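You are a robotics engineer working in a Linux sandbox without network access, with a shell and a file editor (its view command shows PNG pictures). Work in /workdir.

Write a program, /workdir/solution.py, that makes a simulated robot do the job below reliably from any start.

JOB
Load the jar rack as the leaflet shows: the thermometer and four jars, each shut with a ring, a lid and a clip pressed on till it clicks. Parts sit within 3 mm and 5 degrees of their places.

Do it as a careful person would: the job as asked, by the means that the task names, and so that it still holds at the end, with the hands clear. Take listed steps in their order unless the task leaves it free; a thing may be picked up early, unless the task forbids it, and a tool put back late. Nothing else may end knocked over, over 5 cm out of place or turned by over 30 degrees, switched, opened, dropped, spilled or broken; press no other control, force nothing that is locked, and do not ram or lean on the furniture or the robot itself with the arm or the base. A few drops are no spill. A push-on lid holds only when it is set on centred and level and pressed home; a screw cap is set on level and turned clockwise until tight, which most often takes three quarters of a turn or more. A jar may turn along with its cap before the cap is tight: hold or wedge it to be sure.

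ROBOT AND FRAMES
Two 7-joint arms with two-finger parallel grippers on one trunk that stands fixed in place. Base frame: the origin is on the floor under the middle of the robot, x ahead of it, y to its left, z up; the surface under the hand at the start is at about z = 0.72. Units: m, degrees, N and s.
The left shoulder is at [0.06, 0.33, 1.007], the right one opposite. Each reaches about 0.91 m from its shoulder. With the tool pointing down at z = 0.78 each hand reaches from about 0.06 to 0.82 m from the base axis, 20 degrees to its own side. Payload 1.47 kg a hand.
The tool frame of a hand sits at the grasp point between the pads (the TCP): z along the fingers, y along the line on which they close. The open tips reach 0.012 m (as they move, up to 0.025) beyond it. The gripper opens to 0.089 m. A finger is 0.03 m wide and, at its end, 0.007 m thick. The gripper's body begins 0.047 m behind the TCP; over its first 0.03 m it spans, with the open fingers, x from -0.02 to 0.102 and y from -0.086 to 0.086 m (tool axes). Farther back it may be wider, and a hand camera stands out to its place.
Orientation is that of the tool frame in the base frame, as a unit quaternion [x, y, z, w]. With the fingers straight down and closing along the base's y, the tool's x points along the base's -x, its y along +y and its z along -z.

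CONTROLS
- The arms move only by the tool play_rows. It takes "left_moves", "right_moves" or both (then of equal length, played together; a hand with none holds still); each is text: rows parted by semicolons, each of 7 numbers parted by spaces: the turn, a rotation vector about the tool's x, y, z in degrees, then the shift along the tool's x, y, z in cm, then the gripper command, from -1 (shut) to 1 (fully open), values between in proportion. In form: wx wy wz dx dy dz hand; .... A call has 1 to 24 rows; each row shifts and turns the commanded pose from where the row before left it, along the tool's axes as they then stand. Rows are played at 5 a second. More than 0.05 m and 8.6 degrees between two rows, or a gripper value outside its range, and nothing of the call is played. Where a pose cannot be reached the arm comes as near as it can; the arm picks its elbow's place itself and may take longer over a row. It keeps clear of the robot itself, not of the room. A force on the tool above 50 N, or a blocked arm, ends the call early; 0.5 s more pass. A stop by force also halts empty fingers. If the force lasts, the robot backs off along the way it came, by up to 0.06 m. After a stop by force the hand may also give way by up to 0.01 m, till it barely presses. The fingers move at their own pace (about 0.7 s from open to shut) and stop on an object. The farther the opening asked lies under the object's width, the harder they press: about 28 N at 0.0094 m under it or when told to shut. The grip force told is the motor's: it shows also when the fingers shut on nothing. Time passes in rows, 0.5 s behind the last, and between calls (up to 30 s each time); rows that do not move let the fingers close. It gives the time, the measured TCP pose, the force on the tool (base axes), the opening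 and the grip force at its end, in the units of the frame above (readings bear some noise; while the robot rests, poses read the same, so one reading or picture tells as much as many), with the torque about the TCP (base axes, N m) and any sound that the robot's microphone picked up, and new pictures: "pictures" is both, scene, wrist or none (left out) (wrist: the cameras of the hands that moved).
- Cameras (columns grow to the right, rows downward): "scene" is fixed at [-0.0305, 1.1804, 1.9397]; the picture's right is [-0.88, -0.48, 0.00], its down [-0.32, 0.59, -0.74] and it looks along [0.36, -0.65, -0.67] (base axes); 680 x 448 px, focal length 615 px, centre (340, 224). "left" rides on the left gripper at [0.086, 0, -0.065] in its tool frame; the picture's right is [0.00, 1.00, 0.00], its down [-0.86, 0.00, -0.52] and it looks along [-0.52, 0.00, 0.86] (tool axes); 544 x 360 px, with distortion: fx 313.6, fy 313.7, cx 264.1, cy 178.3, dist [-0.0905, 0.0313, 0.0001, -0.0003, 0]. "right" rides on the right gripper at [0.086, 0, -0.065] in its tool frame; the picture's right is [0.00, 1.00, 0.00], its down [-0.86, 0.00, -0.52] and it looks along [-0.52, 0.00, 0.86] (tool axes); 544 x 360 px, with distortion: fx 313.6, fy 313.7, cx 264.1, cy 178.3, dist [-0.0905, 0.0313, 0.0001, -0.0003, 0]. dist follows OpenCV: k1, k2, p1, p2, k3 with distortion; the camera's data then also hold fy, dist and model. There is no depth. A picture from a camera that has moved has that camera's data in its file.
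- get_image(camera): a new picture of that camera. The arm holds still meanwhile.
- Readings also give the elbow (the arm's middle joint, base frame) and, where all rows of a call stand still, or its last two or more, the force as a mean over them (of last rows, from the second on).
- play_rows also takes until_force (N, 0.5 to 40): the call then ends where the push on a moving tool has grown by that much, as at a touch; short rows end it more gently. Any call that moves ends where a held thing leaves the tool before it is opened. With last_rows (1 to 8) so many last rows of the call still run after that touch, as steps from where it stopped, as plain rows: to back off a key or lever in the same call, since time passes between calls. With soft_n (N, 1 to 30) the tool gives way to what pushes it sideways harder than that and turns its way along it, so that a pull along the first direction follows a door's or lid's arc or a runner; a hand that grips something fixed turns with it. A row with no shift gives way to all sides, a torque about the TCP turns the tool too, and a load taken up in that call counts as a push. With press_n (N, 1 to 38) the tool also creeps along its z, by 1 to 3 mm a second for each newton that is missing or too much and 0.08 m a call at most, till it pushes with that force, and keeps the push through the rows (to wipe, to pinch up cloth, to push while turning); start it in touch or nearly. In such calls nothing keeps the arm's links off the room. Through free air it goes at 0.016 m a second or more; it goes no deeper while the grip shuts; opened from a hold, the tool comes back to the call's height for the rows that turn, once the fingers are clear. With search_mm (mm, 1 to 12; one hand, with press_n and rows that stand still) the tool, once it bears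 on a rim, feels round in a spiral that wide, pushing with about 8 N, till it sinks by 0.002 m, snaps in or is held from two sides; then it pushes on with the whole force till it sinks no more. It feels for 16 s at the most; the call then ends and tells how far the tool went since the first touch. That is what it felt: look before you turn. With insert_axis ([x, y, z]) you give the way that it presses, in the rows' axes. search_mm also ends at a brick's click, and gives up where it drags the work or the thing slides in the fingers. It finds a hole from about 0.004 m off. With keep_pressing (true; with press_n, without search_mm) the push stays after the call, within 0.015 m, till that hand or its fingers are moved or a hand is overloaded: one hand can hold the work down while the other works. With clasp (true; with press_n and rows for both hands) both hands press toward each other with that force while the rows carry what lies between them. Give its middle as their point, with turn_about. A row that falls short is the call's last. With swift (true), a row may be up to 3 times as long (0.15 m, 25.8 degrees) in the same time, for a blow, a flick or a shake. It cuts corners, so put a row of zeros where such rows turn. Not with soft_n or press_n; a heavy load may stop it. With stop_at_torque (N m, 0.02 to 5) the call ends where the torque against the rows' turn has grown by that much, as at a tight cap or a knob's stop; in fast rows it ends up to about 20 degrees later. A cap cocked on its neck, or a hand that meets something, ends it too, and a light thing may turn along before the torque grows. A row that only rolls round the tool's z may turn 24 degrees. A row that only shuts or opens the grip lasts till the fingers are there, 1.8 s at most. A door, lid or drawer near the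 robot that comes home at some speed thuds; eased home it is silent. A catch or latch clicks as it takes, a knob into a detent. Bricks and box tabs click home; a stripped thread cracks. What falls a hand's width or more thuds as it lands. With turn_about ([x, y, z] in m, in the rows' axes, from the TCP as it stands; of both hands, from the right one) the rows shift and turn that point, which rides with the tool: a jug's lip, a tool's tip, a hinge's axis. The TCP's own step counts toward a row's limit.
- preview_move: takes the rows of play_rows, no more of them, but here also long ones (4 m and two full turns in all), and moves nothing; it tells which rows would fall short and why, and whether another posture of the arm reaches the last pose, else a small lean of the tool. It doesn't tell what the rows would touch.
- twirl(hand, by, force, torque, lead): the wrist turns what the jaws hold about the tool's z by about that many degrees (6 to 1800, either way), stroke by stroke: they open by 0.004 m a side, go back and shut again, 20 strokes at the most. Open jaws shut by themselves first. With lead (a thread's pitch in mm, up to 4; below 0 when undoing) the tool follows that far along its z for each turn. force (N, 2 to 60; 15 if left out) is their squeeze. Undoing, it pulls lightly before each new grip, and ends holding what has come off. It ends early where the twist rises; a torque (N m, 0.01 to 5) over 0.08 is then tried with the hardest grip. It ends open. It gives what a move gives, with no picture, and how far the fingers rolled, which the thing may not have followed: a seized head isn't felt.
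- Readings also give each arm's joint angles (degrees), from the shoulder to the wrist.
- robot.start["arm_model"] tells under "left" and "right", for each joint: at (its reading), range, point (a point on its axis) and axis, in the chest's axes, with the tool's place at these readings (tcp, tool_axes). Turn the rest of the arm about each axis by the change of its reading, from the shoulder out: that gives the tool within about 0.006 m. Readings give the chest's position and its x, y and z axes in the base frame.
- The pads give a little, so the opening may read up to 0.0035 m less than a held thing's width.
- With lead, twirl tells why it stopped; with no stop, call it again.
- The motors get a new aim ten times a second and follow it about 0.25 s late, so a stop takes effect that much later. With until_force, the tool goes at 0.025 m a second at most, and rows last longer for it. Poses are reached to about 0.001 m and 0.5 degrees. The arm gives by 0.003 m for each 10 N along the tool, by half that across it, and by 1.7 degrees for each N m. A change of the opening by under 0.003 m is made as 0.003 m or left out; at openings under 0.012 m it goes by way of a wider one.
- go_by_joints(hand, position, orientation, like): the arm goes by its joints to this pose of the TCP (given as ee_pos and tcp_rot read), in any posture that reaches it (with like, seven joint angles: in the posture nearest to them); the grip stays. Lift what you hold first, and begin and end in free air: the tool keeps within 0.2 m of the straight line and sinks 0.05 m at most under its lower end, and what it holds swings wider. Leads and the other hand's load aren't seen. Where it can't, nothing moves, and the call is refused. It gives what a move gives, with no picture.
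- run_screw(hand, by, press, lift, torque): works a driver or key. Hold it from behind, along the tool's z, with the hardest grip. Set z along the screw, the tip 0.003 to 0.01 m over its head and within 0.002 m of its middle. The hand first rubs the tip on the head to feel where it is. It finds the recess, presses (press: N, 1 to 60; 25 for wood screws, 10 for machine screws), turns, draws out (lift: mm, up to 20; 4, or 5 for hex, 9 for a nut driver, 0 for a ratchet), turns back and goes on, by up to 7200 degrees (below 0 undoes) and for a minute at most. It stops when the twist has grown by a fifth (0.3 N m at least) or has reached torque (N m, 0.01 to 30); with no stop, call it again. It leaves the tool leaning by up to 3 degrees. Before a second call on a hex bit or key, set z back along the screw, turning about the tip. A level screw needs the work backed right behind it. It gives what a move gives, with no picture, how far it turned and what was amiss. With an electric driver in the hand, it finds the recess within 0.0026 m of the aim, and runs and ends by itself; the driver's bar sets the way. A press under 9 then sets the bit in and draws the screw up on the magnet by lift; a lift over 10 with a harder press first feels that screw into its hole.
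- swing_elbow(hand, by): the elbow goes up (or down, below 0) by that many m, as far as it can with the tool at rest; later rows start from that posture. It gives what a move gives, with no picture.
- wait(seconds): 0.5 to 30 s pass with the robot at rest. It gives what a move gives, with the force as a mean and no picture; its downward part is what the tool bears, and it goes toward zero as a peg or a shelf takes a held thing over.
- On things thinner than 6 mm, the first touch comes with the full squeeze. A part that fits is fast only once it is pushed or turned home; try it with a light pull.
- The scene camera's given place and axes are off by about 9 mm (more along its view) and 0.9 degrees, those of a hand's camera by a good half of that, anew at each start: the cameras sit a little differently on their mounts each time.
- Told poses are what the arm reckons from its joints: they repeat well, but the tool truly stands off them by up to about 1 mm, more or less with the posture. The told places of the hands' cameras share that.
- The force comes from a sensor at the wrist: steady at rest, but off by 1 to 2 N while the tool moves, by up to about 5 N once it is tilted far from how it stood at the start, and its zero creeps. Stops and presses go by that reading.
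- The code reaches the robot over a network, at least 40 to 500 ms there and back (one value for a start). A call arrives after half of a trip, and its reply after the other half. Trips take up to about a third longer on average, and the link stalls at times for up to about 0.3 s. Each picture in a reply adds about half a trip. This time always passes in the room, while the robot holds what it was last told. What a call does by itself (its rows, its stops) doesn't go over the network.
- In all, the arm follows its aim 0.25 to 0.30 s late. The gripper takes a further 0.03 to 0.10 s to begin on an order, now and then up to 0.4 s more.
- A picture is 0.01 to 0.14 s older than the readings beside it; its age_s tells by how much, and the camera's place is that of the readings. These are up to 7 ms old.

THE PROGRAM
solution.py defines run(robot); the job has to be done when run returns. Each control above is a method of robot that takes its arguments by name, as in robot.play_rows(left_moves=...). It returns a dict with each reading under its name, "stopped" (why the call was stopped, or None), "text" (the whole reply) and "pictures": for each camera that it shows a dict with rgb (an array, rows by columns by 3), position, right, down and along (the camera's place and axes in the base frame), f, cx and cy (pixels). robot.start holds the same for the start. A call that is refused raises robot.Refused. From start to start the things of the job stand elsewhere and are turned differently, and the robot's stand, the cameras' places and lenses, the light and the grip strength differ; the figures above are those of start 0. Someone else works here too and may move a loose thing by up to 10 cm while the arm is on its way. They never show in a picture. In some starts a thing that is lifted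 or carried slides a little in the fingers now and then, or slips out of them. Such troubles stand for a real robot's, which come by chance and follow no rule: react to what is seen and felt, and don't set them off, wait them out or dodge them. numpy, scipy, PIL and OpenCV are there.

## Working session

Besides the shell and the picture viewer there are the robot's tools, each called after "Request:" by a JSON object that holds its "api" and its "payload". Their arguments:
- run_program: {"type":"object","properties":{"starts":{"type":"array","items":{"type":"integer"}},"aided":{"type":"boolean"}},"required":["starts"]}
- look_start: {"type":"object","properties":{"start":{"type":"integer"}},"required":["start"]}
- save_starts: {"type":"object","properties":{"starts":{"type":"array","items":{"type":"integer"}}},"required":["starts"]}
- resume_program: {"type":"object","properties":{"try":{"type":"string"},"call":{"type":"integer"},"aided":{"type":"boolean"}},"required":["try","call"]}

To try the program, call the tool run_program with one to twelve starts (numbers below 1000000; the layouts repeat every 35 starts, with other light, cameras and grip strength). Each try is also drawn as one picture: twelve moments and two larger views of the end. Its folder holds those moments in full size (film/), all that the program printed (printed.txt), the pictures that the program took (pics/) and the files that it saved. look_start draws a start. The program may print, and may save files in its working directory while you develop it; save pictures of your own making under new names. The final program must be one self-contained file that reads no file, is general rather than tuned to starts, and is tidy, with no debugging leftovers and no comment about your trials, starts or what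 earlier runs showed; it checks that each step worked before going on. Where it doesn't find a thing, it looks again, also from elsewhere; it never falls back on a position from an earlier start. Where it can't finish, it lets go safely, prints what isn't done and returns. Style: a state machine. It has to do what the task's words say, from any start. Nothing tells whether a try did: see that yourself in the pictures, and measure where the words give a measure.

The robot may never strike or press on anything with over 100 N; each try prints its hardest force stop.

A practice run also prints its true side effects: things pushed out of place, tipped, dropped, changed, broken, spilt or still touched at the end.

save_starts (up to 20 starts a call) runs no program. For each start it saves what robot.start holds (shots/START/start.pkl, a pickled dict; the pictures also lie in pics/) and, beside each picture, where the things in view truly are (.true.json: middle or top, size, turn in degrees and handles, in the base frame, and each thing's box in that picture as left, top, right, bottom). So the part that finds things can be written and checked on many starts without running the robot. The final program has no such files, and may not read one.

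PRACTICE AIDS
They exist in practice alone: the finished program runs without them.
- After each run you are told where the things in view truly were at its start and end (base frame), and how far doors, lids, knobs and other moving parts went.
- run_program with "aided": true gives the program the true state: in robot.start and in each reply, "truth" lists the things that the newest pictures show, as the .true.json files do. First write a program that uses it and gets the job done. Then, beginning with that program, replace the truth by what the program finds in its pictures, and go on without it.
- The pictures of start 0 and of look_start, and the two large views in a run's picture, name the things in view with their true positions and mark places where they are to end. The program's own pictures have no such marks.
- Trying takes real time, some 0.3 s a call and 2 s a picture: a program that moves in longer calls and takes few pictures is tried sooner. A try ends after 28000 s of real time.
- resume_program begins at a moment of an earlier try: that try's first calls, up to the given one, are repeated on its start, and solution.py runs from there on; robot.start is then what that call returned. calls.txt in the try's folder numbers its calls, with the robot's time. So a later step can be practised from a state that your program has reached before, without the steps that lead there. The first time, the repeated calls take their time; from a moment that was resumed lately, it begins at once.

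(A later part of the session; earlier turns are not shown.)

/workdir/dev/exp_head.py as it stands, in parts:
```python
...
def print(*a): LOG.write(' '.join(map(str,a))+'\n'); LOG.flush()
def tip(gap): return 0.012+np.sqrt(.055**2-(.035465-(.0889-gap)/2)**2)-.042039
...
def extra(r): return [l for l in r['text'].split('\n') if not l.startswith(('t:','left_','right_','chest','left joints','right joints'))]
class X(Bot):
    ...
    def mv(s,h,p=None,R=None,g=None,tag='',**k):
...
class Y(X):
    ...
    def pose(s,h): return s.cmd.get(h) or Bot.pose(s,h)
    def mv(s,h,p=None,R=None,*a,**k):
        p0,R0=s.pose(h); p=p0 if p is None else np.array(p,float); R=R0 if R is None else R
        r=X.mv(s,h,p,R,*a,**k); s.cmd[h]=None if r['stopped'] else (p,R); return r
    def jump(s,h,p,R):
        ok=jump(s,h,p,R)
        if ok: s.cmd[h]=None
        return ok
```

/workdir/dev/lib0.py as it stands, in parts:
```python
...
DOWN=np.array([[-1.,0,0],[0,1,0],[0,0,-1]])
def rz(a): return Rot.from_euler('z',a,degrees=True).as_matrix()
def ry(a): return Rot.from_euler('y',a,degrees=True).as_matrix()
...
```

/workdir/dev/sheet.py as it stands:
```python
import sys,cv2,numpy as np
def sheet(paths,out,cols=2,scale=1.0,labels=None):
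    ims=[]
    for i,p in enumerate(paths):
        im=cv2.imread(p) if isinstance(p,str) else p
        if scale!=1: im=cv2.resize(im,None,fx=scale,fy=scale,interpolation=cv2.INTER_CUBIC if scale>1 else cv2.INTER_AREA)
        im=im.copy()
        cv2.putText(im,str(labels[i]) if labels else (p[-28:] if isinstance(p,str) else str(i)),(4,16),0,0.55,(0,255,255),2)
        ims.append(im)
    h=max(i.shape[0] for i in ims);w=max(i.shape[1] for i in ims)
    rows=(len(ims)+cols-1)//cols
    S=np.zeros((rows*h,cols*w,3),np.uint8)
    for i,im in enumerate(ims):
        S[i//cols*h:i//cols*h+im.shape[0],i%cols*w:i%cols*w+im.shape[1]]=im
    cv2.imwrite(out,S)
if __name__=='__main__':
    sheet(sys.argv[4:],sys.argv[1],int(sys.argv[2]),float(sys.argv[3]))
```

```bash
cd /workdir; for d in $(ls -d runs/* | tail -2); do echo $d; cut -c1-150 $d/log.txt; ls $d/pics | tail -4; done
```

```text
runs/011_start32
jump t=5.8 [ 11.   7.   0. 120.   0.  53. 101.] [11.6, 7.5, -0.5, 119.5, 0.0, 53.1, 101.0] [ 0.4  0.6 -0.2] None
        7 [0.5373, 0.2354, 0.7999] F [0.0, 0.0, 0.3] 0.0599 0.1 ([0.537, 0.236, 0.74], -90.0, 0)  
down    9 [0.5365, 0.2351, 0.7555] F [0.0, 0.0, -0.1] 0.0599 0.0 ([0.537, 0.236, 0.74], -90.0, 0)  
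shut    11 [0.5364, 0.2352, 0.7567] F [0.0, 0.1, 0.0] 0.054 10.7 ([0.536, 0.236, 0.741], -90.0, 0)  
still   12 [0.5364, 0.2353, 0.7567] F [0.1, 0.2, -0.1] 0.054 10.4 ([0.536, 0.236, 0.741], -90.0, 0)  
still   13 [0.5364, 0.2352, 0.7567] F [0.1, 0.2, -0.1] 0.054 10.7 ([0.536, 0.236, 0.741], -90.0, 0)  
uf      14 [0.5366, 0.2353, 0.7612] F [0.2, -0.2, 0.0] 0.0524 6.4 ([0.537, 0.236, 0.742], -90.0, 0)  
        15 [0.5367, 0.2352, 0.7611] F [0.0, 0.1, 0.2] 0.0596 0.1 ([0.537, 0.236, 0.74], -90.0, 0)  
        16 [0.5365, 0.2353, 0.7561] F [0.0, 0.0, 0.2] 0.0596 0.2 ([0.537, 0.236, 0.74], -90.0, 0)  
f0.0545 18 [0.5364, 0.235, 0.756] F [-0.1, 0.2, -0.1] 0.0547 0.1 ([0.537, 0.236, 0.74], -90.0, 0)  
    wait 0.0 0.0547
try     21 [0.5367, 0.2347, 0.7659] F [0.0, 0.0, 0.0] 0.0547 0.1 ([0.537, 0.236, 0.74], -90.0, 0)  
        22 [0.5364, 0.235, 0.7657] F [-0.1, -0.2, 0.1] 0.0596 0.1 ([0.537, 0.236, 0.74], -90.0, 0)  
        24 [0.5367, 0.2352, 0.7563] F [0.1, -0.2, 0.2] 0.0596 0.0 ([0.537, 0.236, 0.74], -90.0, 0)  
f0.0541 25 [0.5366, 0.2352, 0.7563] F [0.2, -0.2, 0.2] 0.054 0.1 ([0.537, 0.236, 0.741], -90.0, 0)  
    wait 0.9 0.054
try     28 [0.5368, 0.2352, 0.766] F [0.2, -0.1, -0.1] 0.054 0.4 ([0.537, 0.236, 0.75], -90.0, 0)  
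up      29 [0.5365, 0.2353, 0.7867] F [-0.2, 0.3, -0.4] 0.054 0.2 ([0.537, 0.236, 0.771], -90.0, 0)  
side    31 [0.4564, 0.235, 0.7867] F [0.0, -0.1, 0.3] 0.054 0.3 ([0.537, 0.299, 0.74], -90.0, 0)  
low     32 [0.4561, 0.235, 0.7519] F [0.2, -0.3, 0.2] 0.054 0.2 ([0.537, 0.299, 0.74], -90.0, 0)  
tight   34 [0.456, 0.235, 0.752] F [0.1, -0.2, 0.2] 0.0497 0.0 ([0.537, 0.299, 0.74], -90.0, 0)  
still   35 [0.456, 0.235, 0.752] F [0.1, -0.3, 0.3] 0.0497 0.0 ([0.537, 0.299, 0.74], -90.0, 0)  
still   37 [0.456, 0.235, 0.752] F [0.2, 0.0, 0.2] 0.0497 0.1 ([0.537, 0.299, 0.74], -90.0, 0)  
tight   38 [0.456, 0.235, 0.752] F [0.0, 0.0, 0.1] 0.0455 0.1 ([0.537, 0.299, 0.74], -90.0, 0)  
still   40 [0.4561, 0.235, 0.752] F [0.1, -0.3, 0.2] 0.0455 0.0 ([0.537, 0.299, 0.74], -90.0, 0)  
still   42 [0.456, 0.235, 0.752] F [0.0, -0.2, 0.2] 0.0455 0.1 ([0.537, 0.299, 0.74], -90.0, 0)  
tight   44 [0.456, 0.235, 0.752] F [0.0, 0.0, 0.2] 0.0 21.2 ([0.537, 0.299, 0.74], -90.0, 0)  
still   46 [0.456, 0.235, 0.752] F [0.0, -0.1, 0.2] 0.0 21.3 ([0.537, 0.299, 0.74], -90.0, 0)  
still   47 [0.4561, 0.235, 0.752] F [0.2, -0.1, 0.1] 0.0 21.2 ([0.537, 0.299, 0.74], -90.0, 0)  
open    49 [0.4561, 0.235, 0.752] F [0.1, -0.1, 0.3] 0.0599 0.1 ([0.537, 0.299, 0.74], -90.0, 0)  
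        51 [0.5367, 0.2976, 0.7622] F [-0.2, -0.3, 0.8] 0.0641 0.1 ([0.58, 0.33, 0.751], 15.0, 51)  
down    52 [0.5454, 0.2982, 0.7529] F [6.1, 0.3, 12.9] 0.0671 6.7 ([0.58, 0.37, 0.739], -9.0, 160)  
shut    54 [0.5486, 0.298, 0.7568] F [7.0, 1.0, 18.0] 0.0533 7.2 ([0.58, 0.37, 0.739], -9.0, 160)  
        55 [0.5471, 0.2984, 0.7582] F [6.5, 1.2, 15.8] 0.0527 6.3 ([0.58, 0.37, 0.739], -9.0, 160)  
        56 [0.5437, 0.2981, 0.7594] F [2.8, 0.3, 13.5] 0.0517 3.9 ([0.58, 0.37, 0.739], -9.0, 160)  
        59 [0.5377, 0.2981, 0.7641] F [1.0, -0.2, 2.6] 0.05 1.3 ([0.577, 0.371, 0.74], -9.0, 160)  
        61 [0.5456, 0.2978, 0.7547] F [7.3, 0.2, 12.3] 0.0536 5.9 ([0.577, 0.371, 0.74], -9.0, 160)  
        63 [0.5428, 0.2979, 0.7536] F [-1.2, 0.0, 2.2] 0.0648 0.1 ([0.577, 0.371, 0.74], -9.0, 160)  
        64 [0.5754, 0.3708, 0.7625] F [-0.6, -0.2, 1.0] 0.0635 0.0 ([0.588, 0.386, 0.739], 16.0, 162)  
down    67 [0.5802, 0.3705, 0.761] F [-13.0, -1.5, 32.4] 0.0677 10.7 ([0.588, 0.386, 0.739], 17.0, 162)  
shut    68 [0.5802, 0.3706, 0.7578] F [-1.2, 0.3, 11.0] 0.058 3.6 ([0.589, 0.39, 0.739], -123.0, 18) ['stopped in row 1 (left hand): the force on the 
        70 [0.5769, 0.3707, 0.7661] F [-6.5, -2.2, 25.9] 0.0076 27.7 ([0.6, 0.387, 0.74], -146.0, 22)  
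        71 [0.577, 0.3707, 0.7661] F [-5.5, -2.3, 21.2] 0.0076 27.5 ([0.6, 0.387, 0.74], -146.0, 21)  
        73 [0.5742, 0.3714, 0.7681] F [0.8, -0.8, 2.9] 0.0076 27.7 ([0.597, 0.391, 0.738], -136.0, 16)  
        74 [0.5738, 0.3712, 0.7676] F [-15.4, -2.1, 35.4] 0.0076 28.1 ([0.597, 0.391, 0.738], -136.0, 16)  
        78 [0.5735, 0.3715, 0.7679] F [0.3, -0.2, 0.0] 0.0644 0.0 ([0.597, 0.392, 0.738], -136.0, 16)  
        79 [0.5734, 0.3712, 0.8545] F [0.1, 0.0, 0.0] 0.0644 0.0 ([0.597, 0.392, 0.738], -136.0, 16)  
jump t=80.3 [-10. -15.   0. 127.   0.  68.  80.] [-10.1, -15.4, 0.0, 127.5, -0.1, 67.8, 79.9] [ 127.  -29. -150.] None
jump t=85.4 [48. 47.  0. 90. 88. 21. 71.] [48.8, 47.1, -1.7, 89.9, 89.1, 21.6, 70.6] [ 0.2 -0.1 -0.4] None
009_left.json
009_left.png
064_right.json
064_right.png
runs/011_start4
jump t=6.0 [ 22.  12.   0. 113.  -0.  55. 112.] [25.0, 12.6, -3.0, 112.6, 0.9, 54.9, 111.5] [-0.1 -0.4  0.2] None
        7 [0.5378, 0.1363, 0.8001] F [0.5, -0.4, 0.2] 0.0598 0.1 ([0.537, 0.136, 0.74], -90.0, 0)  
down    9 [0.5369, 0.1361, 0.756] F [0.4, 0.0, -0.1] 0.0598 0.1 ([0.537, 0.136, 0.74], -90.0, 0)  
shut    11 [0.5368, 0.1361, 0.7564] F [0.0, 0.3, 0.2] 0.0539 13.4 ([0.536, 0.136, 0.741], -90.0, 0)  
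still   12 [0.5369, 0.1361, 0.7564] F [-0.1, -0.1, 0.3] 0.0539 13.3 ([0.536, 0.136, 0.741], -90.0, 0)  
still   12 [0.5369, 0.1361, 0.7564] F [0.2, 0.0, 0.3] 0.0539 13.4 ([0.536, 0.136, 0.741], -90.0, 0)  
uf      14 [0.5376, 0.1359, 0.7609] F [0.0, 0.0, -0.3] 0.0511 4.9 ([0.537, 0.136, 0.741], -90.0, 1) ['stopped in row 2 (left hand): the held thing lef
        15 [0.5376, 0.1359, 0.7609] F [0.4, 0.0, -0.2] 0.0598 0.1 ([0.537, 0.136, 0.74], -90.0, 0)  
        16 [0.5368, 0.1362, 0.7559] F [0.3, 0.4, 0.0] 0.0598 0.1 ([0.537, 0.136, 0.74], -90.0, 0)  
f0.0545 17 [0.5368, 0.1362, 0.7559] F [0.2, 0.1, -0.1] 0.0549 0.1 ([0.536, 0.136, 0.74], -90.0, 0)  
    wait 0.0 0.0549
try     20 [0.5368, 0.1362, 0.7662] F [0.3, 0.0, 0.0] 0.0549 0.0 ([0.536, 0.136, 0.74], -90.0, 0)  
        21 [0.5368, 0.1362, 0.7661] F [0.2, -0.1, -0.2] 0.0598 0.0 ([0.536, 0.136, 0.74], -90.0, 0)  
        23 [0.5371, 0.1358, 0.7558] F [0.4, 0.0, 0.0] 0.0598 0.1 ([0.536, 0.136, 0.74], -90.0, 0)  
f0.0541 24 [0.5371, 0.1358, 0.7558] F [0.0, 0.2, -0.1] 0.0539 0.0 ([0.536, 0.136, 0.74], -90.0, 0)  
    wait 0.1 0.0539
try     27 [0.537, 0.136, 0.7664] F [0.4, 0.1, -0.3] 0.0539 0.0 ([0.536, 0.136, 0.748], -90.0, 0)  
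up      28 [0.5367, 0.1362, 0.7859] F [0.1, 0.0, -0.1] 0.0539 0.0 ([0.536, 0.136, 0.767], -90.0, 0)  
side    30 [0.456, 0.1363, 0.786] F [-0.1, 0.0, -0.1] 0.0539 0.1 ([0.537, 0.199, 0.74], -90.0, 0)  
low     31 [0.4571, 0.136, 0.752] F [0.3, 0.0, 0.0] 0.0539 0.1 ([0.537, 0.199, 0.74], -90.0, 0)  
tight   33 [0.4569, 0.1361, 0.7519] F [-0.3, 0.0, -0.1] 0.0508 0.0 ([0.537, 0.199, 0.74], -90.0, 0)  
still   34 [0.4569, 0.1361, 0.7519] F [0.0, 0.1, -0.1] 0.0508 0.0 ([0.537, 0.199, 0.74], -90.0, 0)  
still   36 [0.4569, 0.1361, 0.7519] F [-0.2, 0.2, 0.1] 0.0508 0.1 ([0.537, 0.199, 0.74], -90.0, 0)  
tight   38 [0.4569, 0.1361, 0.7519] F [0.1, 0.4, 0.1] 0.0458 0.0 ([0.537, 0.199, 0.74], -90.0, 0)  
still   39 [0.4569, 0.1361, 0.7519] F [-0.1, 0.3, -0.3] 0.0458 0.0 ([0.537, 0.199, 0.74], -90.0, 0)  
still   41 [0.4569, 0.1361, 0.7519] F [0.3, 0.5, -0.3] 0.0458 0.1 ([0.537, 0.199, 0.74], -90.0, 0)  
tight   42 [0.4569, 0.1361, 0.7519] F [-0.1, 0.2, -0.1] 0.0 21.5 ([0.537, 0.199, 0.74], -90.0, 0)  
still   44 [0.4569, 0.1361, 0.7519] F [0.1, 0.3, -0.1] 0.0 22.6 ([0.537, 0.199, 0.74], -90.0, 0)  
still   46 [0.4569, 0.1361, 0.7519] F [0.1, 0.3, 0.1] 0.0 21.8 ([0.537, 0.199, 0.74], -90.0, 0)  
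open    47 [0.4569, 0.1361, 0.7519] F [-0.1, 0.0, -0.1] 0.0598 0.0 ([0.537, 0.199, 0.74], -90.0, 0)  
        49 [0.5377, 0.1992, 0.7622] F [0.5, 0.1, 0.4] 0.064 0.4 ([0.586, 0.234, 0.736], -85.0, 11)  
down    51 [0.5472, 0.1988, 0.7533] F [8.1, 1.1, 12.3] 0.0679 7.6 ([0.587, 0.234, 0.738], -88.0, 15)  
shut    53 [0.5483, 0.1963, 0.7573] F [7.6, -1.5, 17.5] 0.0528 7.2 ([0.586, 0.246, 0.738], -94.0, 16)  
        54 [0.547, 0.1964, 0.7582] F [6.8, -1.7, 15.5] 0.0525 5.7 ([0.586, 0.246, 0.738], -94.0, 16)  
        56 [0.5448, 0.1966, 0.7596] F [4.9, -1.5, 11.9] 0.0514 4.1 ([0.586, 0.246, 0.738], -94.0, 16)  
        58 [0.5396, 0.1994, 0.7633] F [3.9, 0.3, 0.1] 0.0508 1.4 ([0.584, 0.247, 0.738], -95.0, 16)  
        60 [0.5478, 0.1992, 0.7572] F [7.3, 1.4, 16.0] 0.0532 6.5 ([0.584, 0.247, 0.738], -95.0, 16)  
        62 [0.5479, 0.1992, 0.7586] F [0.3, -0.4, -0.1] 0.0644 0.1 ([0.584, 0.247, 0.738], -95.0, 16)  
        63 [0.5841, 0.2477, 0.7624] F [0.3, 0.2, 0.0] 0.0644 0.0 ([0.603, 0.262, 0.738], -100.0, 16)  
down    66 [0.5859, 0.2466, 0.7574] F [-8.6, 2.0, 27.4] 0.0675 11.0 ([0.6, 0.259, 0.736], -87.0, 12)  
shut    67 [0.5795, 0.2459, 0.7593] F [1.0, -0.3, -0.4] 0.0522 0.3 ([0.607, 0.256, 0.736], -87.0, 12) ['stopped in row 1 (left hand): the force on the
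        69 [0.5762, 0.2481, 0.7592] F [-30.2, 4.6, 36.0] 0.0336 27.8 ([0.604, 0.254, 0.742], -86.0, 26)  
        70 [0.5763, 0.2481, 0.7592] F [-26.4, 4.1, 28.3] 0.0333 27.3 ([0.604, 0.254, 0.742], -87.0, 26)  
        72 [0.581, 0.2475, 0.7596] F [-2.9, 0.1, -3.4] 0.0329 28.3 ([0.609, 0.254, 0.742], -86.0, 26)  
        73 [0.5811, 0.2476, 0.7595] F [-20.7, 2.8, 32.0] 0.0329 28.2 ([0.609, 0.254, 0.742], -86.0, 26)  
        75 [0.581, 0.2476, 0.7595] F [0.3, 0.3, -0.2] 0.0644 0.1 ([0.611, 0.255, 0.737], -89.0, 15)  
        77 [0.5813, 0.2474, 0.8499] F [0.2, 0.2, 0.1] 0.0644 0.1 ([0.611, 0.255, 0.737], -89.0, 15)  
jump t=79.0 [-10. -15.   0. 127.   0.  68.  80.] [-10.7, -15.1, 0.4, 127.1, 0.3, 68.0, 79.7] [ 134. -153. -150.] None
jump t=83.6 [ 39.  37.   0. 106.  95.  26.  57.] [38.8, 37.0, 0.7, 105.9, 94.8, 25.9, 56.5] [ 0.4 -0.2 -0.1] None
009_left.json
009_left.png
064_right.json
064_right.png
```

```bash
cd /workdir/dev; python3 -c "
import glob,cv2
from sheet import sheet
F=['../runs/011_start4/pics/009_left.png','../runs/011_start32/pics/009_left.png']
G=['../runs/011_start4/pics/064_right.png','../runs/011_start32/pics/064_right.png']
sheet([cv2.imread(f)[170:340,140:390] for f in F]+[cv2.imread(f)[90:260,140:390] for f in G],'../out/a.png',2,3.5)
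"
```

```text
(no output)
```

View /workdir/out/a.png

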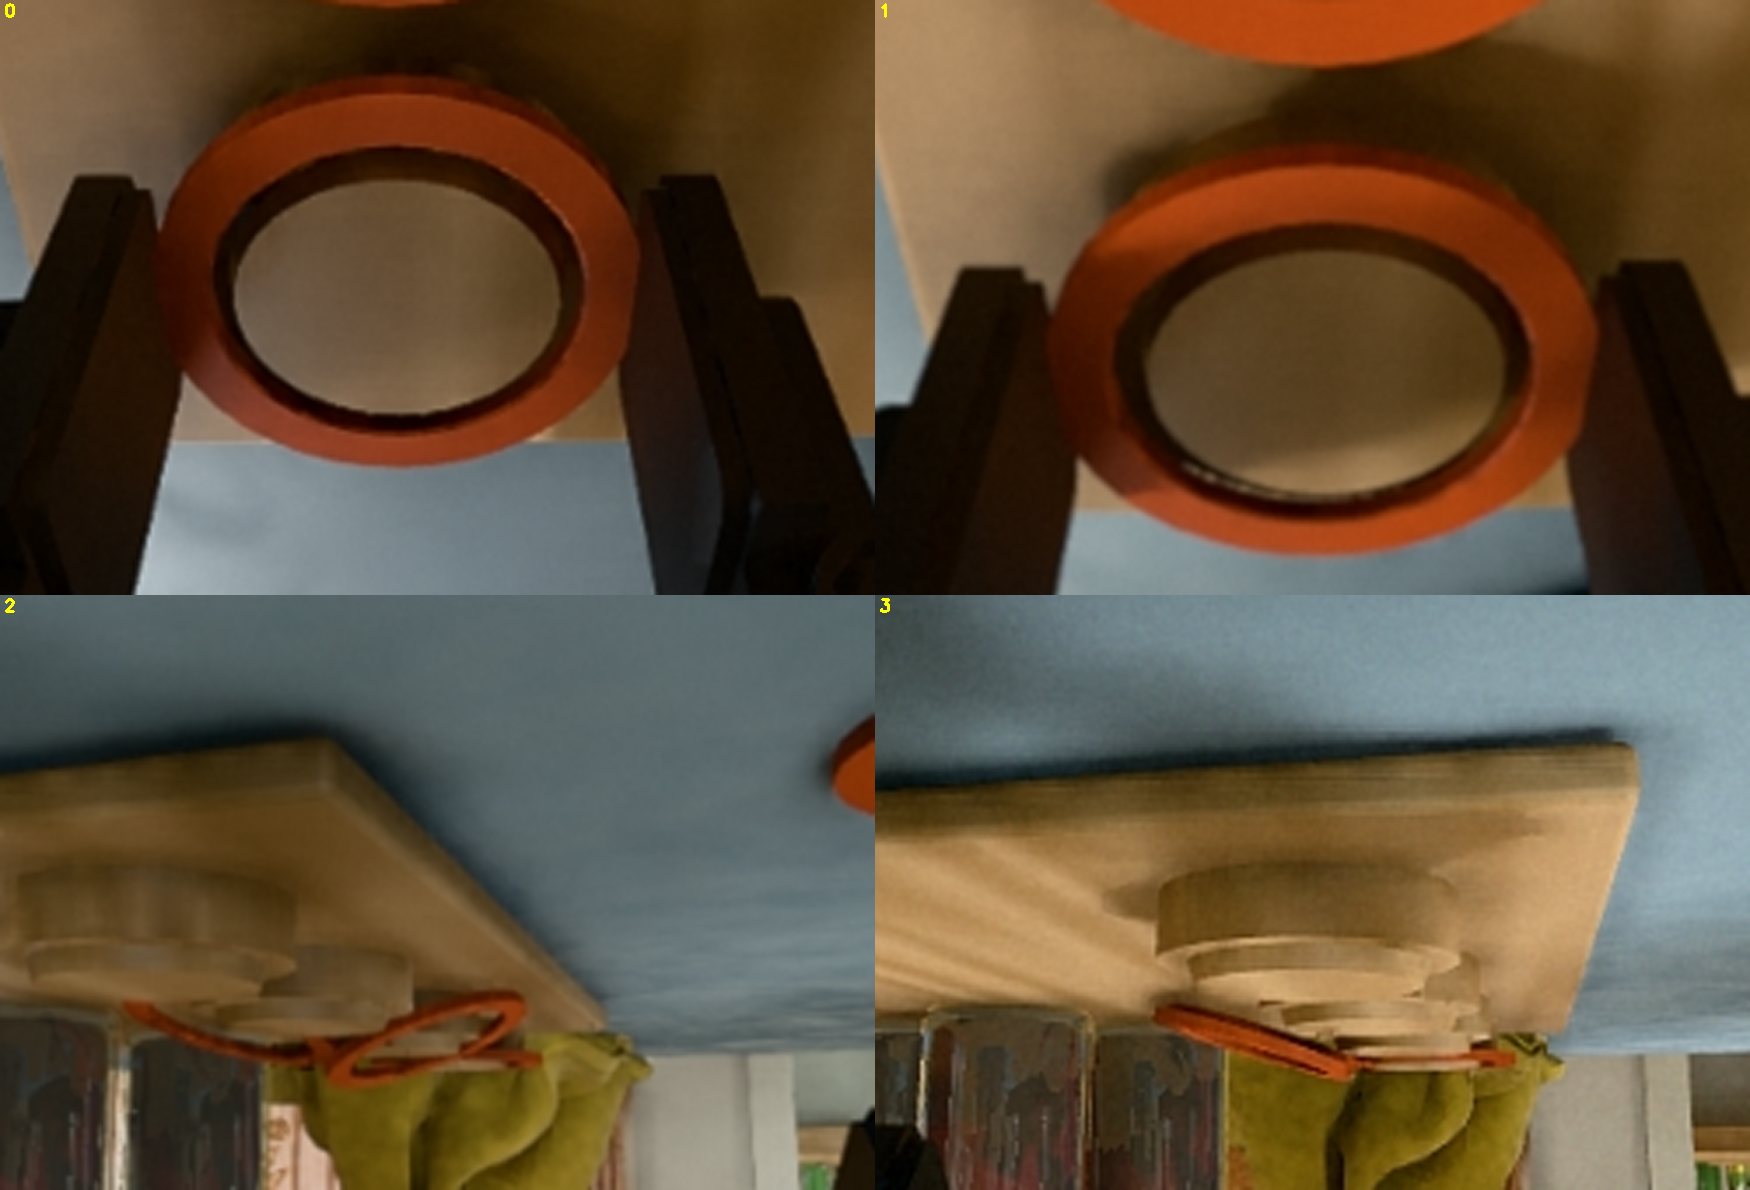

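```bash
cd /workdir; cat > dev/exp_head2.py <<'EOF'
class Z(Y):
    idx=None
    def thing(s):
        return [t for t in s.truth if s.idx[0] in t['name']][s.idx[1]]
    def c(s): return np.array(s.thing()['centre'])
    def note(s,h,tag):
        r=s.last; s.truth=r.get('truth') or s.truth; w=''
        if s.idx: t=s.thing(); w=(t['centre'],t['yaw'],t['tilt'])
        if tag!='-' or r['stopped']: print(tag.ljust(7),'%.0f'%r['t'],r[h+'_ee_pos'],'F',r[h+'_ft_force'],r[h+'_finger_gap'],r[h+'_grip_force'],w,[e[:60] for e in extra(r) if 'as was asked' not in e and 'stops so far' not in e] or '','TOUCH' if 'as was asked' in r['text'] else '')
EOF
cat dev/lib0.py dev/kin0.py dev/exp_head.py dev/exp_head2.py > solution.py; cat >> solution.py <<'EOF'
def run(robot):
    b=Z(robot); T=b.truth=robot.start['truth']; mv=b.mv
    b.idx=('rubber',3); u,v,_=b.c()
    h='left'; R=rz(-90)@DOWN
    b.jump(h,[u,v,0.9],R)
    def feather(p):
        z0=b.c()[2]
        for gp in (0.0541,0.0537,0.0533,0.0529,0.0525):
            r=mv(h,g=G(gp),tail=2,tag='f%.4f'%gp)
            r=mv(h,p+[0,0,0.010],step=0.003,tail=1,tag='try')
            if b.c()[2]>z0+0.006: return True
            mv(h,g=G(0.060),tail=1,tag='-'); mv(h,p,step=0.003,tag='-')
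        return False
    p=np.array([u,v,0.732+tip(0.054)])
    mv(h,[u,v,0.80],R,g=G(0.060),step=0.03,tag='-'); mv(h,p,step=0.01,tail=1,tag='down')
    if feather(p):
        mv(h,p+[0,0,0.03],step=0.01,tag='up')
        mv(h,p+[-0.08,0.0,0.03],step=0.03,tag='side')
        mv(h,p+[-0.08,0.0,-0.004],step=0.01,tag='low')
        mv(h,g=G(0.0508),tag='tight')
        for i in range(3): mv(h,tag='still')
        mv(h,g=G(0.060),tail=2,tag='open')
        for gp,yaw,tilt,off in((0.050,-90,0,0),(0.050,-90,0,0.009),(0.050,-90,25,0.011),(0.050,-101,0,0),(0.04,-90,0,0),(0.0,-90,0,0)):
            print('--- table',gp,yaw,tilt,off); c=b.c()
            if c[2]>0.723 or c[0]>0.49: break
            R=rz(yaw)@ry(-tilt)@DOWN
            low=R[:,0]*(1 if R[2,0]<0 else -1)
            q=np.array([c[0],c[1],0.7205+(0.015-off)*np.sin(np.radians(tilt))])-low*off-R[:,2]*tip(0.054)
            mv(h,q+[0,0,0.03],R,g=G(0.064),tag='-'); mv(h,q,step=0.005,tail=1,tag='down'); mv(h,g=G(gp),tail=2,tag='shut')
            for dz in(0.002,0.004,0.007,0.02):
                if mv(h,q+[0,0,dz],step=0.004,tail=1)['stopped']: break
            else:
                mv(h,tail=10,tag='hold')
                if b.c()[2]>0.73: mv(h,q+[0,0,0.002],step=0.005,tag='-')
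            mv(h,g=G(0.064),tail=2,tag='open')
    mv(h,b.pose(h)[0]*[1,1,0]+[0,0,0.85],tag='-')
EOF
python3 -c "import ast;ast.parse(open('solution.py').read())"
```

```text
(no output)
```

Request:
{"api": "run_program", "payload": {"starts": [4,32], "aided": true}}

```text
start 4: the program ran to its end; ended at 107 s after 68 calls; force stops 1, the hardest at 50 N; side effects: none; picture: runs/012_start4/film.png
truly, at the start (base frame, m): jar rack middle [0.651, -0.036, 0.751], turned -83.0 degrees; cherry jar middle [0.622, 0.315, 0.769], turned -90.0 degrees; rubber sealing ring middle [0.537, 0.325, 0.74], turned -90.0 degrees; glass jar lid middle [0.527, -0.214, 0.737], turned -138.0 degrees; cherry jar middle [0.622, 0.23, 0.769], turned -90.0 degrees; rubber sealing ring middle [0.537, 0.262, 0.74], turned -90.0 degrees; glass jar lid middle [0.448, -0.33, 0.728], turned -6.0 degrees; cherry jar middle [0.748, 0.316, 0.769], turned -100.0 degrees; rubber sealing ring middle [0.537, 0.199, 0.74], turned -90.0 degrees; glass jar lid middle [0.667, -0.222, 0.737], turned -90.0 degrees; cherry jar middle [0.707, 0.23, 0.769], turned -90.0 degrees; rubber sealing ring middle [0.537, 0.136, 0.74], turned -90.0 degrees; glass jar lid middle [0.667, -0.307, 0.737], turned -90.0 degrees; preserving thermometer middle [0.692, 0.14, 0.798], turned -90.0 degrees; spring clip middle [0.55, -0.395, 0.753], turned -90.0 degrees; spring clip middle [0.766, -0.396, 0.732], turned -5.0 degrees
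truly, at the end (base frame, m): jar rack middle [0.651, -0.036, 0.751], turned -83.0 degrees; cherry jar middle [0.622, 0.315, 0.769], turned -90.0 degrees; rubber sealing ring middle [0.537, 0.325, 0.74], turned -90.0 degrees; glass jar lid middle [0.527, -0.214, 0.737], turned -138.0 degrees; cherry jar middle [0.622, 0.23, 0.769], turned -90.0 degrees; rubber sealing ring middle [0.537, 0.262, 0.74], turned -90.0 degrees; glass jar lid middle [0.448, -0.33, 0.728], turned -6.0 degrees; cherry jar middle [0.748, 0.316, 0.769], turned -100.0 degrees; rubber sealing ring middle [0.537, 0.199, 0.74], turned -90.0 degrees; glass jar lid middle [0.667, -0.222, 0.737], turned -90.0 degrees; cherry jar middle [0.707, 0.23, 0.769], turned -90.0 degrees; rubber sealing ring middle [0.456, 0.136, 0.721], turned -90.0 degrees; glass jar lid middle [0.667, -0.307, 0.737], turned -90.0 degrees; preserving thermometer middle [0.692, 0.14, 0.798], turned -90.0 degrees; spring clip middle [0.55, -0.395, 0.753], turned -90.0 degrees; spring clip middle [0.766, -0.396, 0.732], turned -5.0 degrees

start 32: the program ran to its end; ended at 114 s after 68 calls; force stops 0; side effects: none; picture: runs/012_start32/film.png
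truly, at the start (base frame, m): jar rack middle [0.618, 0.079, 0.751], turned -89.0 degrees; cherry jar middle [0.622, 0.415, 0.769], turned -90.0 degrees; rubber sealing ring middle [0.537, 0.425, 0.74], turned -90.0 degrees; glass jar lid middle [0.577, -0.122, 0.737], turned -90.0 degrees; cherry jar middle [0.622, 0.33, 0.769], turned -90.0 degrees; rubber sealing ring middle [0.537, 0.362, 0.74], turned -90.0 degrees; glass jar lid middle [0.549, -0.215, 0.737], turned 3.0 degrees; cherry jar middle [0.707, 0.402, 0.769], turned -99.0 degrees; rubber sealing ring middle [0.537, 0.299, 0.74], turned -90.0 degrees; glass jar lid middle [0.675, -0.111, 0.737], turned 83.0 degrees; cherry jar middle [0.707, 0.33, 0.769], turned -90.0 degrees; rubber sealing ring middle [0.537, 0.236, 0.74], turned -90.0 degrees; glass jar lid middle [0.761, -0.255, 0.735], turned -24.0 degrees; preserving thermometer middle [0.692, 0.24, 0.798], turned -90.0 degrees; spring clip middle [0.49, -0.164, 0.735], turned 125.0 degrees; spring clip middle [0.502, -0.347, 0.732], turned 152.0 degrees
truly, at the end (base frame, m): jar rack middle [0.618, 0.079, 0.751], turned -89.0 degrees; cherry jar middle [0.622, 0.415, 0.769], turned -90.0 degrees; rubber sealing ring middle [0.537, 0.425, 0.74], turned -90.0 degrees; glass jar lid middle [0.577, -0.122, 0.737], turned -90.0 degrees; cherry jar middle [0.622, 0.33, 0.769], turned -90.0 degrees; rubber sealing ring middle [0.537, 0.362, 0.74], turned -90.0 degrees; glass jar lid middle [0.549, -0.215, 0.737], turned 3.0 degrees; cherry jar middle [0.707, 0.402, 0.769], turned -99.0 degrees; rubber sealing ring middle [0.537, 0.299, 0.74], turned -90.0 degrees; glass jar lid middle [0.675, -0.111, 0.737], turned 83.0 degrees; cherry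 jar middle [0.707, 0.33, 0.769], turned -90.0 degrees; rubber sealing ring middle [0.446, 0.235, 0.721], turned -90.0 degrees; glass jar lid middle [0.761, -0.255, 0.735], turned -24.0 degrees; preserving thermometer middle [0.692, 0.24, 0.798], turned -90.0 degrees; spring clip middle [0.49, -0.164, 0.735], turned 125.0 degrees; spring clip middle [0.502, -0.347, 0.732], turned 152.0 degrees
```

```bash
cd /workdir; for d in $(ls -d runs/* | tail -2); do echo $d; cut -c1-150 $d/log.txt; done
```

```text
runs/012_start32
jump t=5.8 [ 11.   7.   0. 120.   0.  53. 101.] [11.6, 7.5, -0.5, 119.5, 0.0, 53.1, 101.0] [ 0.4  0.6 -0.2] None
down    9 [0.536, 0.2352, 0.7542] F [0.1, 0.0, 0.0] 0.0599 0.0 ([0.537, 0.236, 0.74], -90.0, 0)  
f0.0541 11 [0.536, 0.2352, 0.7543] F [0.0, 0.0, 0.3] 0.054 0.0 ([0.536, 0.236, 0.74], -90.0, 0)  
try     12 [0.5364, 0.2352, 0.7642] F [-0.2, 0.1, -0.2] 0.054 0.1 ([0.537, 0.236, 0.747], -90.0, 1)  
up      14 [0.5362, 0.2354, 0.7841] F [-0.3, 0.0, 0.0] 0.054 0.0 ([0.536, 0.236, 0.767], -90.0, 1)  
side    15 [0.4565, 0.2349, 0.7843] F [-0.1, 0.0, 0.0] 0.054 0.1 ([0.457, 0.236, 0.767], -90.0, 1)  
low     17 [0.4564, 0.2349, 0.7506] F [0.3, -0.2, 0.3] 0.054 0.0 ([0.456, 0.236, 0.733], -90.0, 1)  
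tight   18 [0.4561, 0.235, 0.7503] F [0.2, 0.0, 0.1] 0.05 0.1 ([0.456, 0.236, 0.721], -90.0, 0)  
still   18 [0.4562, 0.235, 0.7504] F [0.3, 0.0, 0.0] 0.05 0.0 ([0.456, 0.236, 0.721], -90.0, 0)  
still   19 [0.4562, 0.235, 0.7503] F [0.2, -0.1, 0.2] 0.05 0.2 ([0.456, 0.236, 0.721], -90.0, 0)  
still   20 [0.4562, 0.235, 0.7503] F [0.3, 0.0, 0.4] 0.05 0.1 ([0.456, 0.236, 0.721], -90.0, 0)  
open    22 [0.4562, 0.235, 0.7503] F [0.1, 0.1, 0.2] 0.0599 0.0 ([0.456, 0.236, 0.721], -90.0, 0)  
--- table 0.05 -90 0 0
down    26 [0.4587, 0.2345, 0.7466] F [1.0, 0.6, 7.0] 0.0652 2.2 ([0.456, 0.236, 0.721], -90.0, 0)  
shut    27 [0.4614, 0.2346, 0.7499] F [2.4, 1.3, 12.6] 0.0511 3.6 ([0.456, 0.236, 0.721], -90.0, 0)  
        28 [0.455, 0.2349, 0.7449] F [0.0, 0.3, 0.2] 0.05 0.1 ([0.457, 0.236, 0.721], -90.0, 0)  
        29 [0.4551, 0.2348, 0.746] F [-0.1, 0.0, 0.0] 0.05 0.0 ([0.457, 0.236, 0.721], -90.0, 0)  
        30 [0.4554, 0.2346, 0.7498] F [0.2, 0.2, 0.1] 0.05 0.0 ([0.457, 0.236, 0.721], -90.0, 0)  
        32 [0.4555, 0.2347, 0.7621] F [-0.1, 0.0, 0.0] 0.05 0.1 ([0.457, 0.236, 0.721], -90.0, 0)  
hold    35 [0.4555, 0.2347, 0.7621] F [0.1, 0.0, 0.0] 0.05 0.1 ([0.457, 0.236, 0.721], -90.0, 0)  
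open    37 [0.4555, 0.2347, 0.7621] F [0.1, 0.1, 0.2] 0.0641 0.1 ([0.457, 0.236, 0.721], -90.0, 0)  
--- table 0.05 -90 0 0.009
down    40 [0.4601, 0.244, 0.7463] F [1.1, 1.0, 6.7] 0.0652 2.6 ([0.457, 0.236, 0.721], -90.0, 0)  
shut    42 [0.4624, 0.244, 0.7497] F [2.1, 1.0, 11.5] 0.0511 3.3 ([0.457, 0.236, 0.721], -90.0, 0)  
        43 [0.4624, 0.244, 0.7498] F [4.3, 0.8, 8.5] 0.0517 3.0 ([0.457, 0.236, 0.721], -90.0, 0)  
        44 [0.4561, 0.2442, 0.7458] F [0.1, -0.2, 0.3] 0.05 0.0 ([0.457, 0.236, 0.721], -90.0, 0)  
        45 [0.4564, 0.2442, 0.7492] F [0.0, 0.2, 0.0] 0.05 0.1 ([0.457, 0.236, 0.721], -90.0, 0)  
        47 [0.4564, 0.2442, 0.7624] F [0.3, 0.2, 0.2] 0.05 0.1 ([0.457, 0.236, 0.721], -90.0, 0)  
hold    50 [0.4564, 0.2442, 0.7623] F [0.0, 0.0, 0.1] 0.05 0.1 ([0.457, 0.236, 0.721], -90.0, 0)  
open    51 [0.4564, 0.2442, 0.7623] F [0.2, 0.0, 0.3] 0.0641 0.2 ([0.457, 0.236, 0.721], -90.0, 0)  
--- table 0.05 -90 25 0.011
down    55 [0.4597, 0.2336, 0.7509] F [0.0, -1.7, 8.5] 0.0652 2.2 ([0.457, 0.236, 0.721], -90.0, 0)  
shut    56 [0.4628, 0.2353, 0.7541] F [1.6, -0.3, 13.8] 0.0517 3.5 ([0.457, 0.236, 0.721], -90.0, 0)  
        57 [0.4623, 0.2353, 0.7544] F [3.5, -0.1, 9.5] 0.0517 4.2 ([0.457, 0.236, 0.721], -90.0, 0)  
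        59 [0.4564, 0.2344, 0.7499] F [-0.6, 0.1, 0.1] 0.0504 0.1 ([0.457, 0.236, 0.721], -90.0, 0)  
        60 [0.4567, 0.2345, 0.7534] F [-0.8, -0.2, 0.4] 0.0504 0.0 ([0.457, 0.236, 0.721], -90.0, 0)  
        62 [0.4566, 0.2347, 0.7664] F [-1.0, 0.0, 0.5] 0.0504 0.0 ([0.457, 0.236, 0.721], -90.0, 0)  
hold    64 [0.4566, 0.2346, 0.7663] F [-0.7, 0.0, 0.4] 0.0504 0.1 ([0.457, 0.236, 0.721], -90.0, 0)  
open    66 [0.4566, 0.2346, 0.7663] F [-0.8, 0.0, 0.3] 0.0644 0.1 ([0.457, 0.236, 0.721], -90.0, 0)  
--- table 0.05 -101 0 0
down    70 [0.4603, 0.2339, 0.7463] F [1.5, -0.3, 6.9] 0.0655 2.7 ([0.457, 0.236, 0.721], -90.0, 0)  
shut    72 [0.4631, 0.2334, 0.7496] F [2.5, 0.6, 12.9] 0.0517 2.9 ([0.457, 0.236, 0.721], -90.0, 0)  
        73 [0.4619, 0.2335, 0.7502] F [3.2, 0.1, 9.8] 0.0517 3.7 ([0.457, 0.236, 0.721], -90.0, 0)  
        74 [0.4607, 0.2338, 0.7503] F [2.9, -0.5, 5.9] 0.0511 2.8 ([0.457, 0.236, 0.721], -90.0, 0)  
        76 [0.4572, 0.2352, 0.749] F [0.1, 0.2, -0.2] 0.0504 0.1 ([0.457, 0.236, 0.721], -90.0, 0)  
        78 [0.4564, 0.2343, 0.7615] F [0.0, 0.0, 0.1] 0.0504 0.0 ([0.457, 0.236, 0.721], -90.0, 0)  
hold    81 [0.4565, 0.2344, 0.7616] F [0.0, -0.1, 0.1] 0.0504 0.0 ([0.457, 0.236, 0.721], -90.0, 0)  
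open    83 [0.4565, 0.2344, 0.7616] F [0.0, 0.1, 0.0] 0.0644 0.1 ([0.457, 0.236, 0.721], -90.0, 0)  
--- table 0.04 -90 0 0
down    86 [0.4605, 0.2349, 0.7459] F [1.4, 1.7, 7.2] 0.0655 1.8 ([0.457, 0.236, 0.721], -90.0, 0)  
shut    88 [0.4665, 0.235, 0.751] F [7.2, 2.2, 13.3] 0.0416 5.5 ([0.457, 0.236, 0.721], -90.0, 0)  
        89 [0.4579, 0.2348, 0.7463] F [-0.4, 1.1, 7.2] 0.04 0.4 ([0.457, 0.236, 0.721], -90.0, 0)  
        90 [0.4569, 0.2348, 0.7464] F [0.5, 0.8, 3.4] 0.0396 0.0 ([0.456, 0.236, 0.721], -90.0, 0)  
        91 [0.4568, 0.2349, 0.7483] F [0.0, 0.1, 0.2] 0.0396 0.0 ([0.456, 0.236, 0.721], -90.0, 0)  
        93 [0.4563, 0.2346, 0.7614] F [0.1, 0.2, 0.1] 0.0396 0.0 ([0.456, 0.236, 0.721], -90.0, 0)  
hold    96 [0.4564, 0.2346, 0.7613] F [-0.1, 0.1, 0.1] 0.0396 0.0 ([0.456, 0.236, 0.721], -90.0, 0)  
open    97 [0.4564, 0.2346, 0.7613] F [-0.2, 0.0, 0.2] 0.0635 0.1 ([0.456, 0.236, 0.721], -90.0, 0)  
--- table 0.0 -90 0 0
down    100 [0.4596, 0.2347, 0.7458] F [1.9, 1.6, 8.3] 0.0652 2.7 ([0.456, 0.236, 0.721], -90.0, 0)  
shut    102 [0.4606, 0.2344, 0.7462] F [4.3, 0.3, 6.9] 0.0 22.7 ([0.451, 0.235, 0.722], -90.0, 0)  
        104 [0.4584, 0.2345, 0.746] F [2.0, 0.0, 5.3] 0.0 22.6 ([0.448, 0.236, 0.722], -90.0, 0)  
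        105 [0.4557, 0.2344, 0.7464] F [0.8, 0.3, 3.6] 0.0 22.5 ([0.447, 0.235, 0.721], -90.0, 0)  
        106 [0.4554, 0.2344, 0.7483] F [0.0, 0.1, 0.0] 0.0 22.1 ([0.446, 0.235, 0.721], -90.0, 0)  
        108 [0.4554, 0.2348, 0.7613] F [0.0, 0.2, -0.2] 0.0 22.8 ([0.446, 0.235, 0.721], -90.0, 0)  
hold    110 [0.4553, 0.2348, 0.7612] F [0.1, 0.1, 0.2] 0.0 22.8 ([0.446, 0.235, 0.721], -90.0, 0)  
open    112 [0.4554, 0.2348, 0.7612] F [0.1, 0.0, 0.2] 0.0641 0.0 ([0.446, 0.235, 0.721], -90.0, 0)  
runs/012_start4
jump t=6.0 [ 22.  12.   0. 113.  -0.  55. 112.] [25.2, 12.7, -3.2, 112.7, 0.9, 54.8, 111.6] [ 0.1  0.2 -0.5] None
down    9 [0.5373, 0.135, 0.7544] F [0.2, -0.2, -0.1] 0.0598 0.2 ([0.537, 0.136, 0.74], -90.0, 0)  
f0.0541 11 [0.5372, 0.135, 0.7544] F [-0.1, -0.3, 0.0] 0.0539 0.0 ([0.537, 0.136, 0.74], -90.0, 0)  
try     12 [0.537, 0.135, 0.7648] F [0.1, 0.1, 0.0] 0.0539 0.1 ([0.537, 0.136, 0.747], -90.0, 0)  
up      14 [0.5366, 0.1353, 0.784] F [0.0, -0.2, -0.1] 0.0539 0.1 ([0.536, 0.136, 0.766], -90.0, 0)  
side    15 [0.4563, 0.1355, 0.7845] F [0.3, 0.1, -0.2] 0.0539 0.0 ([0.456, 0.136, 0.766], -90.0, 0)  
low     16 [0.4566, 0.1355, 0.7502] F [-0.3, -0.2, 0.2] 0.0539 0.0 ([0.456, 0.136, 0.732], -90.0, 0)  
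tight   18 [0.4565, 0.1355, 0.7504] F [0.0, 0.0, 0.1] 0.0508 0.0 ([0.456, 0.137, 0.721], -90.0, 0)  
still   19 [0.4565, 0.1355, 0.7504] F [-0.2, -0.1, -0.1] 0.0508 0.0 ([0.456, 0.137, 0.721], -90.0, 0)  
still   20 [0.4565, 0.1355, 0.7504] F [0.0, -0.1, 0.1] 0.0508 0.0 ([0.456, 0.137, 0.721], -90.0, 0)  
still   20 [0.4565, 0.1355, 0.7504] F [-0.1, -0.1, 0.1] 0.0508 0.0 ([0.456, 0.137, 0.721], -90.0, 0)  
open    22 [0.4565, 0.1355, 0.7504] F [0.1, 0.0, 0.2] 0.0595 0.1 ([0.456, 0.137, 0.721], -90.0, 0)  
--- table 0.05 -90 0 0
down    25 [0.4597, 0.1364, 0.7471] F [1.5, 1.8, 6.4] 0.0648 2.0 ([0.456, 0.137, 0.721], -90.0, 0)  
shut    27 [0.4619, 0.1366, 0.7507] F [2.1, 2.9, 12.5] 0.0511 3.3 ([0.456, 0.137, 0.721], -90.0, 0)  
        28 [0.4614, 0.1366, 0.7509] F [4.1, 1.6, 8.5] 0.0511 3.5 ([0.456, 0.137, 0.721], -90.0, 0)  
        29 [0.4564, 0.1367, 0.7469] F [0.0, 0.2, -0.3] 0.05 0.0 ([0.456, 0.136, 0.721], -90.0, 0)  
        30 [0.4564, 0.1366, 0.7498] F [0.0, 0.2, 0.1] 0.05 0.1 ([0.456, 0.136, 0.721], -90.0, 0)  
        32 [0.4564, 0.1368, 0.7627] F [0.1, 0.1, -0.4] 0.05 0.1 ([0.456, 0.136, 0.721], -90.0, 0)  
hold    34 [0.4564, 0.1367, 0.7626] F [0.1, 0.0, -0.2] 0.05 0.0 ([0.456, 0.136, 0.721], -90.0, 0)  
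open    36 [0.4564, 0.1368, 0.7626] F [0.3, 0.2, -0.4] 0.064 0.0 ([0.456, 0.136, 0.721], -90.0, 0)  
--- table 0.05 -90 0 0.009
down    39 [0.4594, 0.1449, 0.7471] F [2.1, 2.6, 7.8] 0.0651 2.6 ([0.456, 0.136, 0.721], -90.0, 0)  
shut    41 [0.4614, 0.1447, 0.7507] F [2.1, 3.8, 13.6] 0.0514 3.6 ([0.456, 0.136, 0.721], -90.0, 0)  
        42 [0.4615, 0.1447, 0.7509] F [3.1, 2.2, 9.7] 0.0511 3.4 ([0.456, 0.136, 0.721], -90.0, 0)  
        43 [0.4558, 0.1451, 0.7466] F [0.3, -0.3, -0.4] 0.05 0.2 ([0.456, 0.136, 0.721], -90.0, 0)  
        44 [0.4562, 0.145, 0.7498] F [0.3, 0.1, -0.2] 0.0504 0.1 ([0.456, 0.136, 0.721], -90.0, 0)  
        45 [0.4557, 0.1452, 0.7622] F [0.4, 0.2, -0.5] 0.05 0.1 ([0.456, 0.136, 0.721], -90.0, 0)  
hold    48 [0.4558, 0.1451, 0.7621] F [0.3, 0.1, -0.3] 0.05 0.0 ([0.456, 0.136, 0.721], -90.0, 0)  
open    50 [0.4558, 0.1451, 0.7621] F [0.2, 0.2, -0.4] 0.064 0.0 ([0.456, 0.136, 0.721], -90.0, 0)  
--- table 0.05 -90 25 0.011
down    53 [0.4595, 0.1344, 0.7513] F [1.3, 1.0, 7.8] 0.0651 2.3 ([0.456, 0.136, 0.721], -90.0, 0)  
shut    55 [0.4631, 0.1354, 0.7544] F [3.1, 2.8, 13.0] 0.0522 3.7 ([0.456, 0.136, 0.721], -90.0, 0)  
        56 [0.4558, 0.1354, 0.7494] F [-0.3, 1.0, 2.5] 0.0504 0.3 ([0.457, 0.136, 0.722], -91.0, 0)  
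        57 [0.4558, 0.1352, 0.7504] F [0.3, 0.6, -0.1] 0.0504 0.2 ([0.457, 0.136, 0.721], -91.0, 0)  
        58 [0.456, 0.1353, 0.7538] F [0.1, 0.7, -0.1] 0.0504 0.0 ([0.457, 0.136, 0.721], -91.0, 0)  
        60 [0.4559, 0.1352, 0.7666] F [0.0, 0.6, 0.1] 0.0504 0.0 ([0.457, 0.136, 0.721], -91.0, 0)  
hold    63 [0.4559, 0.1351, 0.7665] F [0.0, 0.6, 0.2] 0.0504 0.0 ([0.457, 0.136, 0.721], -91.0, 0)  
open    64 [0.4559, 0.1351, 0.7665] F [0.2, 0.8, 0.2] 0.0644 0.0 ([0.457, 0.136, 0.721], -91.0, 0)  
--- table 0.05 -101 0 0
down    68 [0.4609, 0.135, 0.7465] F [1.7, 0.8, 7.1] 0.0655 2.0 ([0.457, 0.136, 0.721], -91.0, 0)  
shut    70 [0.4636, 0.1344, 0.7504] F [3.0, 1.1, 13.4] 0.0508 3.5 ([0.457, 0.136, 0.721], -91.0, 0)  
        71 [0.4629, 0.1347, 0.7508] F [2.9, 0.0, 10.2] 0.0508 3.2 ([0.457, 0.136, 0.721], -91.0, 0)  
        72 [0.4619, 0.1348, 0.751] F [3.6, -0.1, 6.6] 0.0508 2.8 ([0.457, 0.136, 0.721], -91.0, 0)  
        73 [0.457, 0.1358, 0.7489] F [0.1, 0.0, 0.1] 0.0497 0.0 ([0.457, 0.136, 0.721], -91.0, 0)  
        74 [0.4572, 0.1356, 0.7616] F [0.2, 0.4, -0.1] 0.0497 0.0 ([0.457, 0.136, 0.721], -91.0, 0)  
hold    77 [0.4572, 0.1356, 0.7615] F [0.1, 0.2, -0.1] 0.0497 0.0 ([0.457, 0.136, 0.721], -91.0, 0)  
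open    79 [0.4572, 0.1356, 0.7615] F [0.2, 0.1, -0.1] 0.0637 0.1 ([0.457, 0.136, 0.721], -91.0, 0)  
--- table 0.04 -90 0 0
down    82 [0.4614, 0.1353, 0.7468] F [1.5, 1.7, 7.6] 0.0648 2.4 ([0.457, 0.136, 0.721], -91.0, 0)  
shut    83 [0.4668, 0.1351, 0.7519] F [6.8, 3.4, 14.1] 0.0416 4.9 ([0.457, 0.136, 0.721], -91.0, 0)  
        84 [0.4587, 0.135, 0.747] F [0.9, -0.1, 5.7] 0.0399 0.0 ([0.457, 0.136, 0.721], -90.0, 0)  
        85 [0.4582, 0.1351, 0.7471] F [1.1, 0.0, 4.4] 0.0399 0.0 ([0.457, 0.136, 0.721], -90.0, 0)  
        86 [0.4568, 0.1358, 0.748] F [-0.3, 0.1, 0.1] 0.0399 0.1 ([0.457, 0.136, 0.721], -90.0, 0)  
        88 [0.4572, 0.1357, 0.7612] F [-0.2, 0.2, 0.0] 0.0399 0.2 ([0.457, 0.136, 0.721], -90.0, 0)  
hold    91 [0.4572, 0.1357, 0.7611] F [0.0, 0.4, 0.3] 0.0399 0.1 ([0.457, 0.136, 0.721], -90.0, 0)  
open    92 [0.4572, 0.1357, 0.7611] F [0.2, 0.3, 0.5] 0.064 0.1 ([0.457, 0.136, 0.721], -90.0, 0)  
--- table 0.0 -90 0 0
down    95 [0.4615, 0.1355, 0.7463] F [2.2, 2.2, 8.4] 0.0655 3.3 ([0.457, 0.136, 0.721], -90.0, 0)  
shut    96 [0.462, 0.1359, 0.748] F [0.2, -0.3, 0.8] 0.0217 0.0 ([0.456, 0.136, 0.722], -90.0, 0) ['stopped in row 1 (left hand): the force on the too
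        98 [0.4573, 0.1352, 0.7445] F [0.2, 0.1, 0.2] 0.0 23.0 ([0.456, 0.136, 0.721], -90.0, 0)  
        99 [0.4573, 0.1355, 0.7466] F [0.2, 0.0, 0.2] 0.0 22.5 ([0.456, 0.136, 0.721], -90.0, 0)  
        100 [0.4571, 0.1355, 0.7491] F [0.3, 0.2, 0.0] 0.0 22.8 ([0.456, 0.136, 0.721], -90.0, 0)  
        101 [0.4574, 0.1352, 0.7619] F [-0.1, 0.3, 0.1] 0.0 22.6 ([0.456, 0.136, 0.721], -90.0, 0)  
hold    104 [0.4574, 0.1353, 0.7618] F [-0.1, 0.1, 0.2] 0.0 23.2 ([0.456, 0.136, 0.721], -90.0, 0)  
open    106 [0.4574, 0.1352, 0.7618] F [0.0, 0.3, 0.2] 0.064 0.0 ([0.456, 0.136, 0.721], -90.0, 0)  
```

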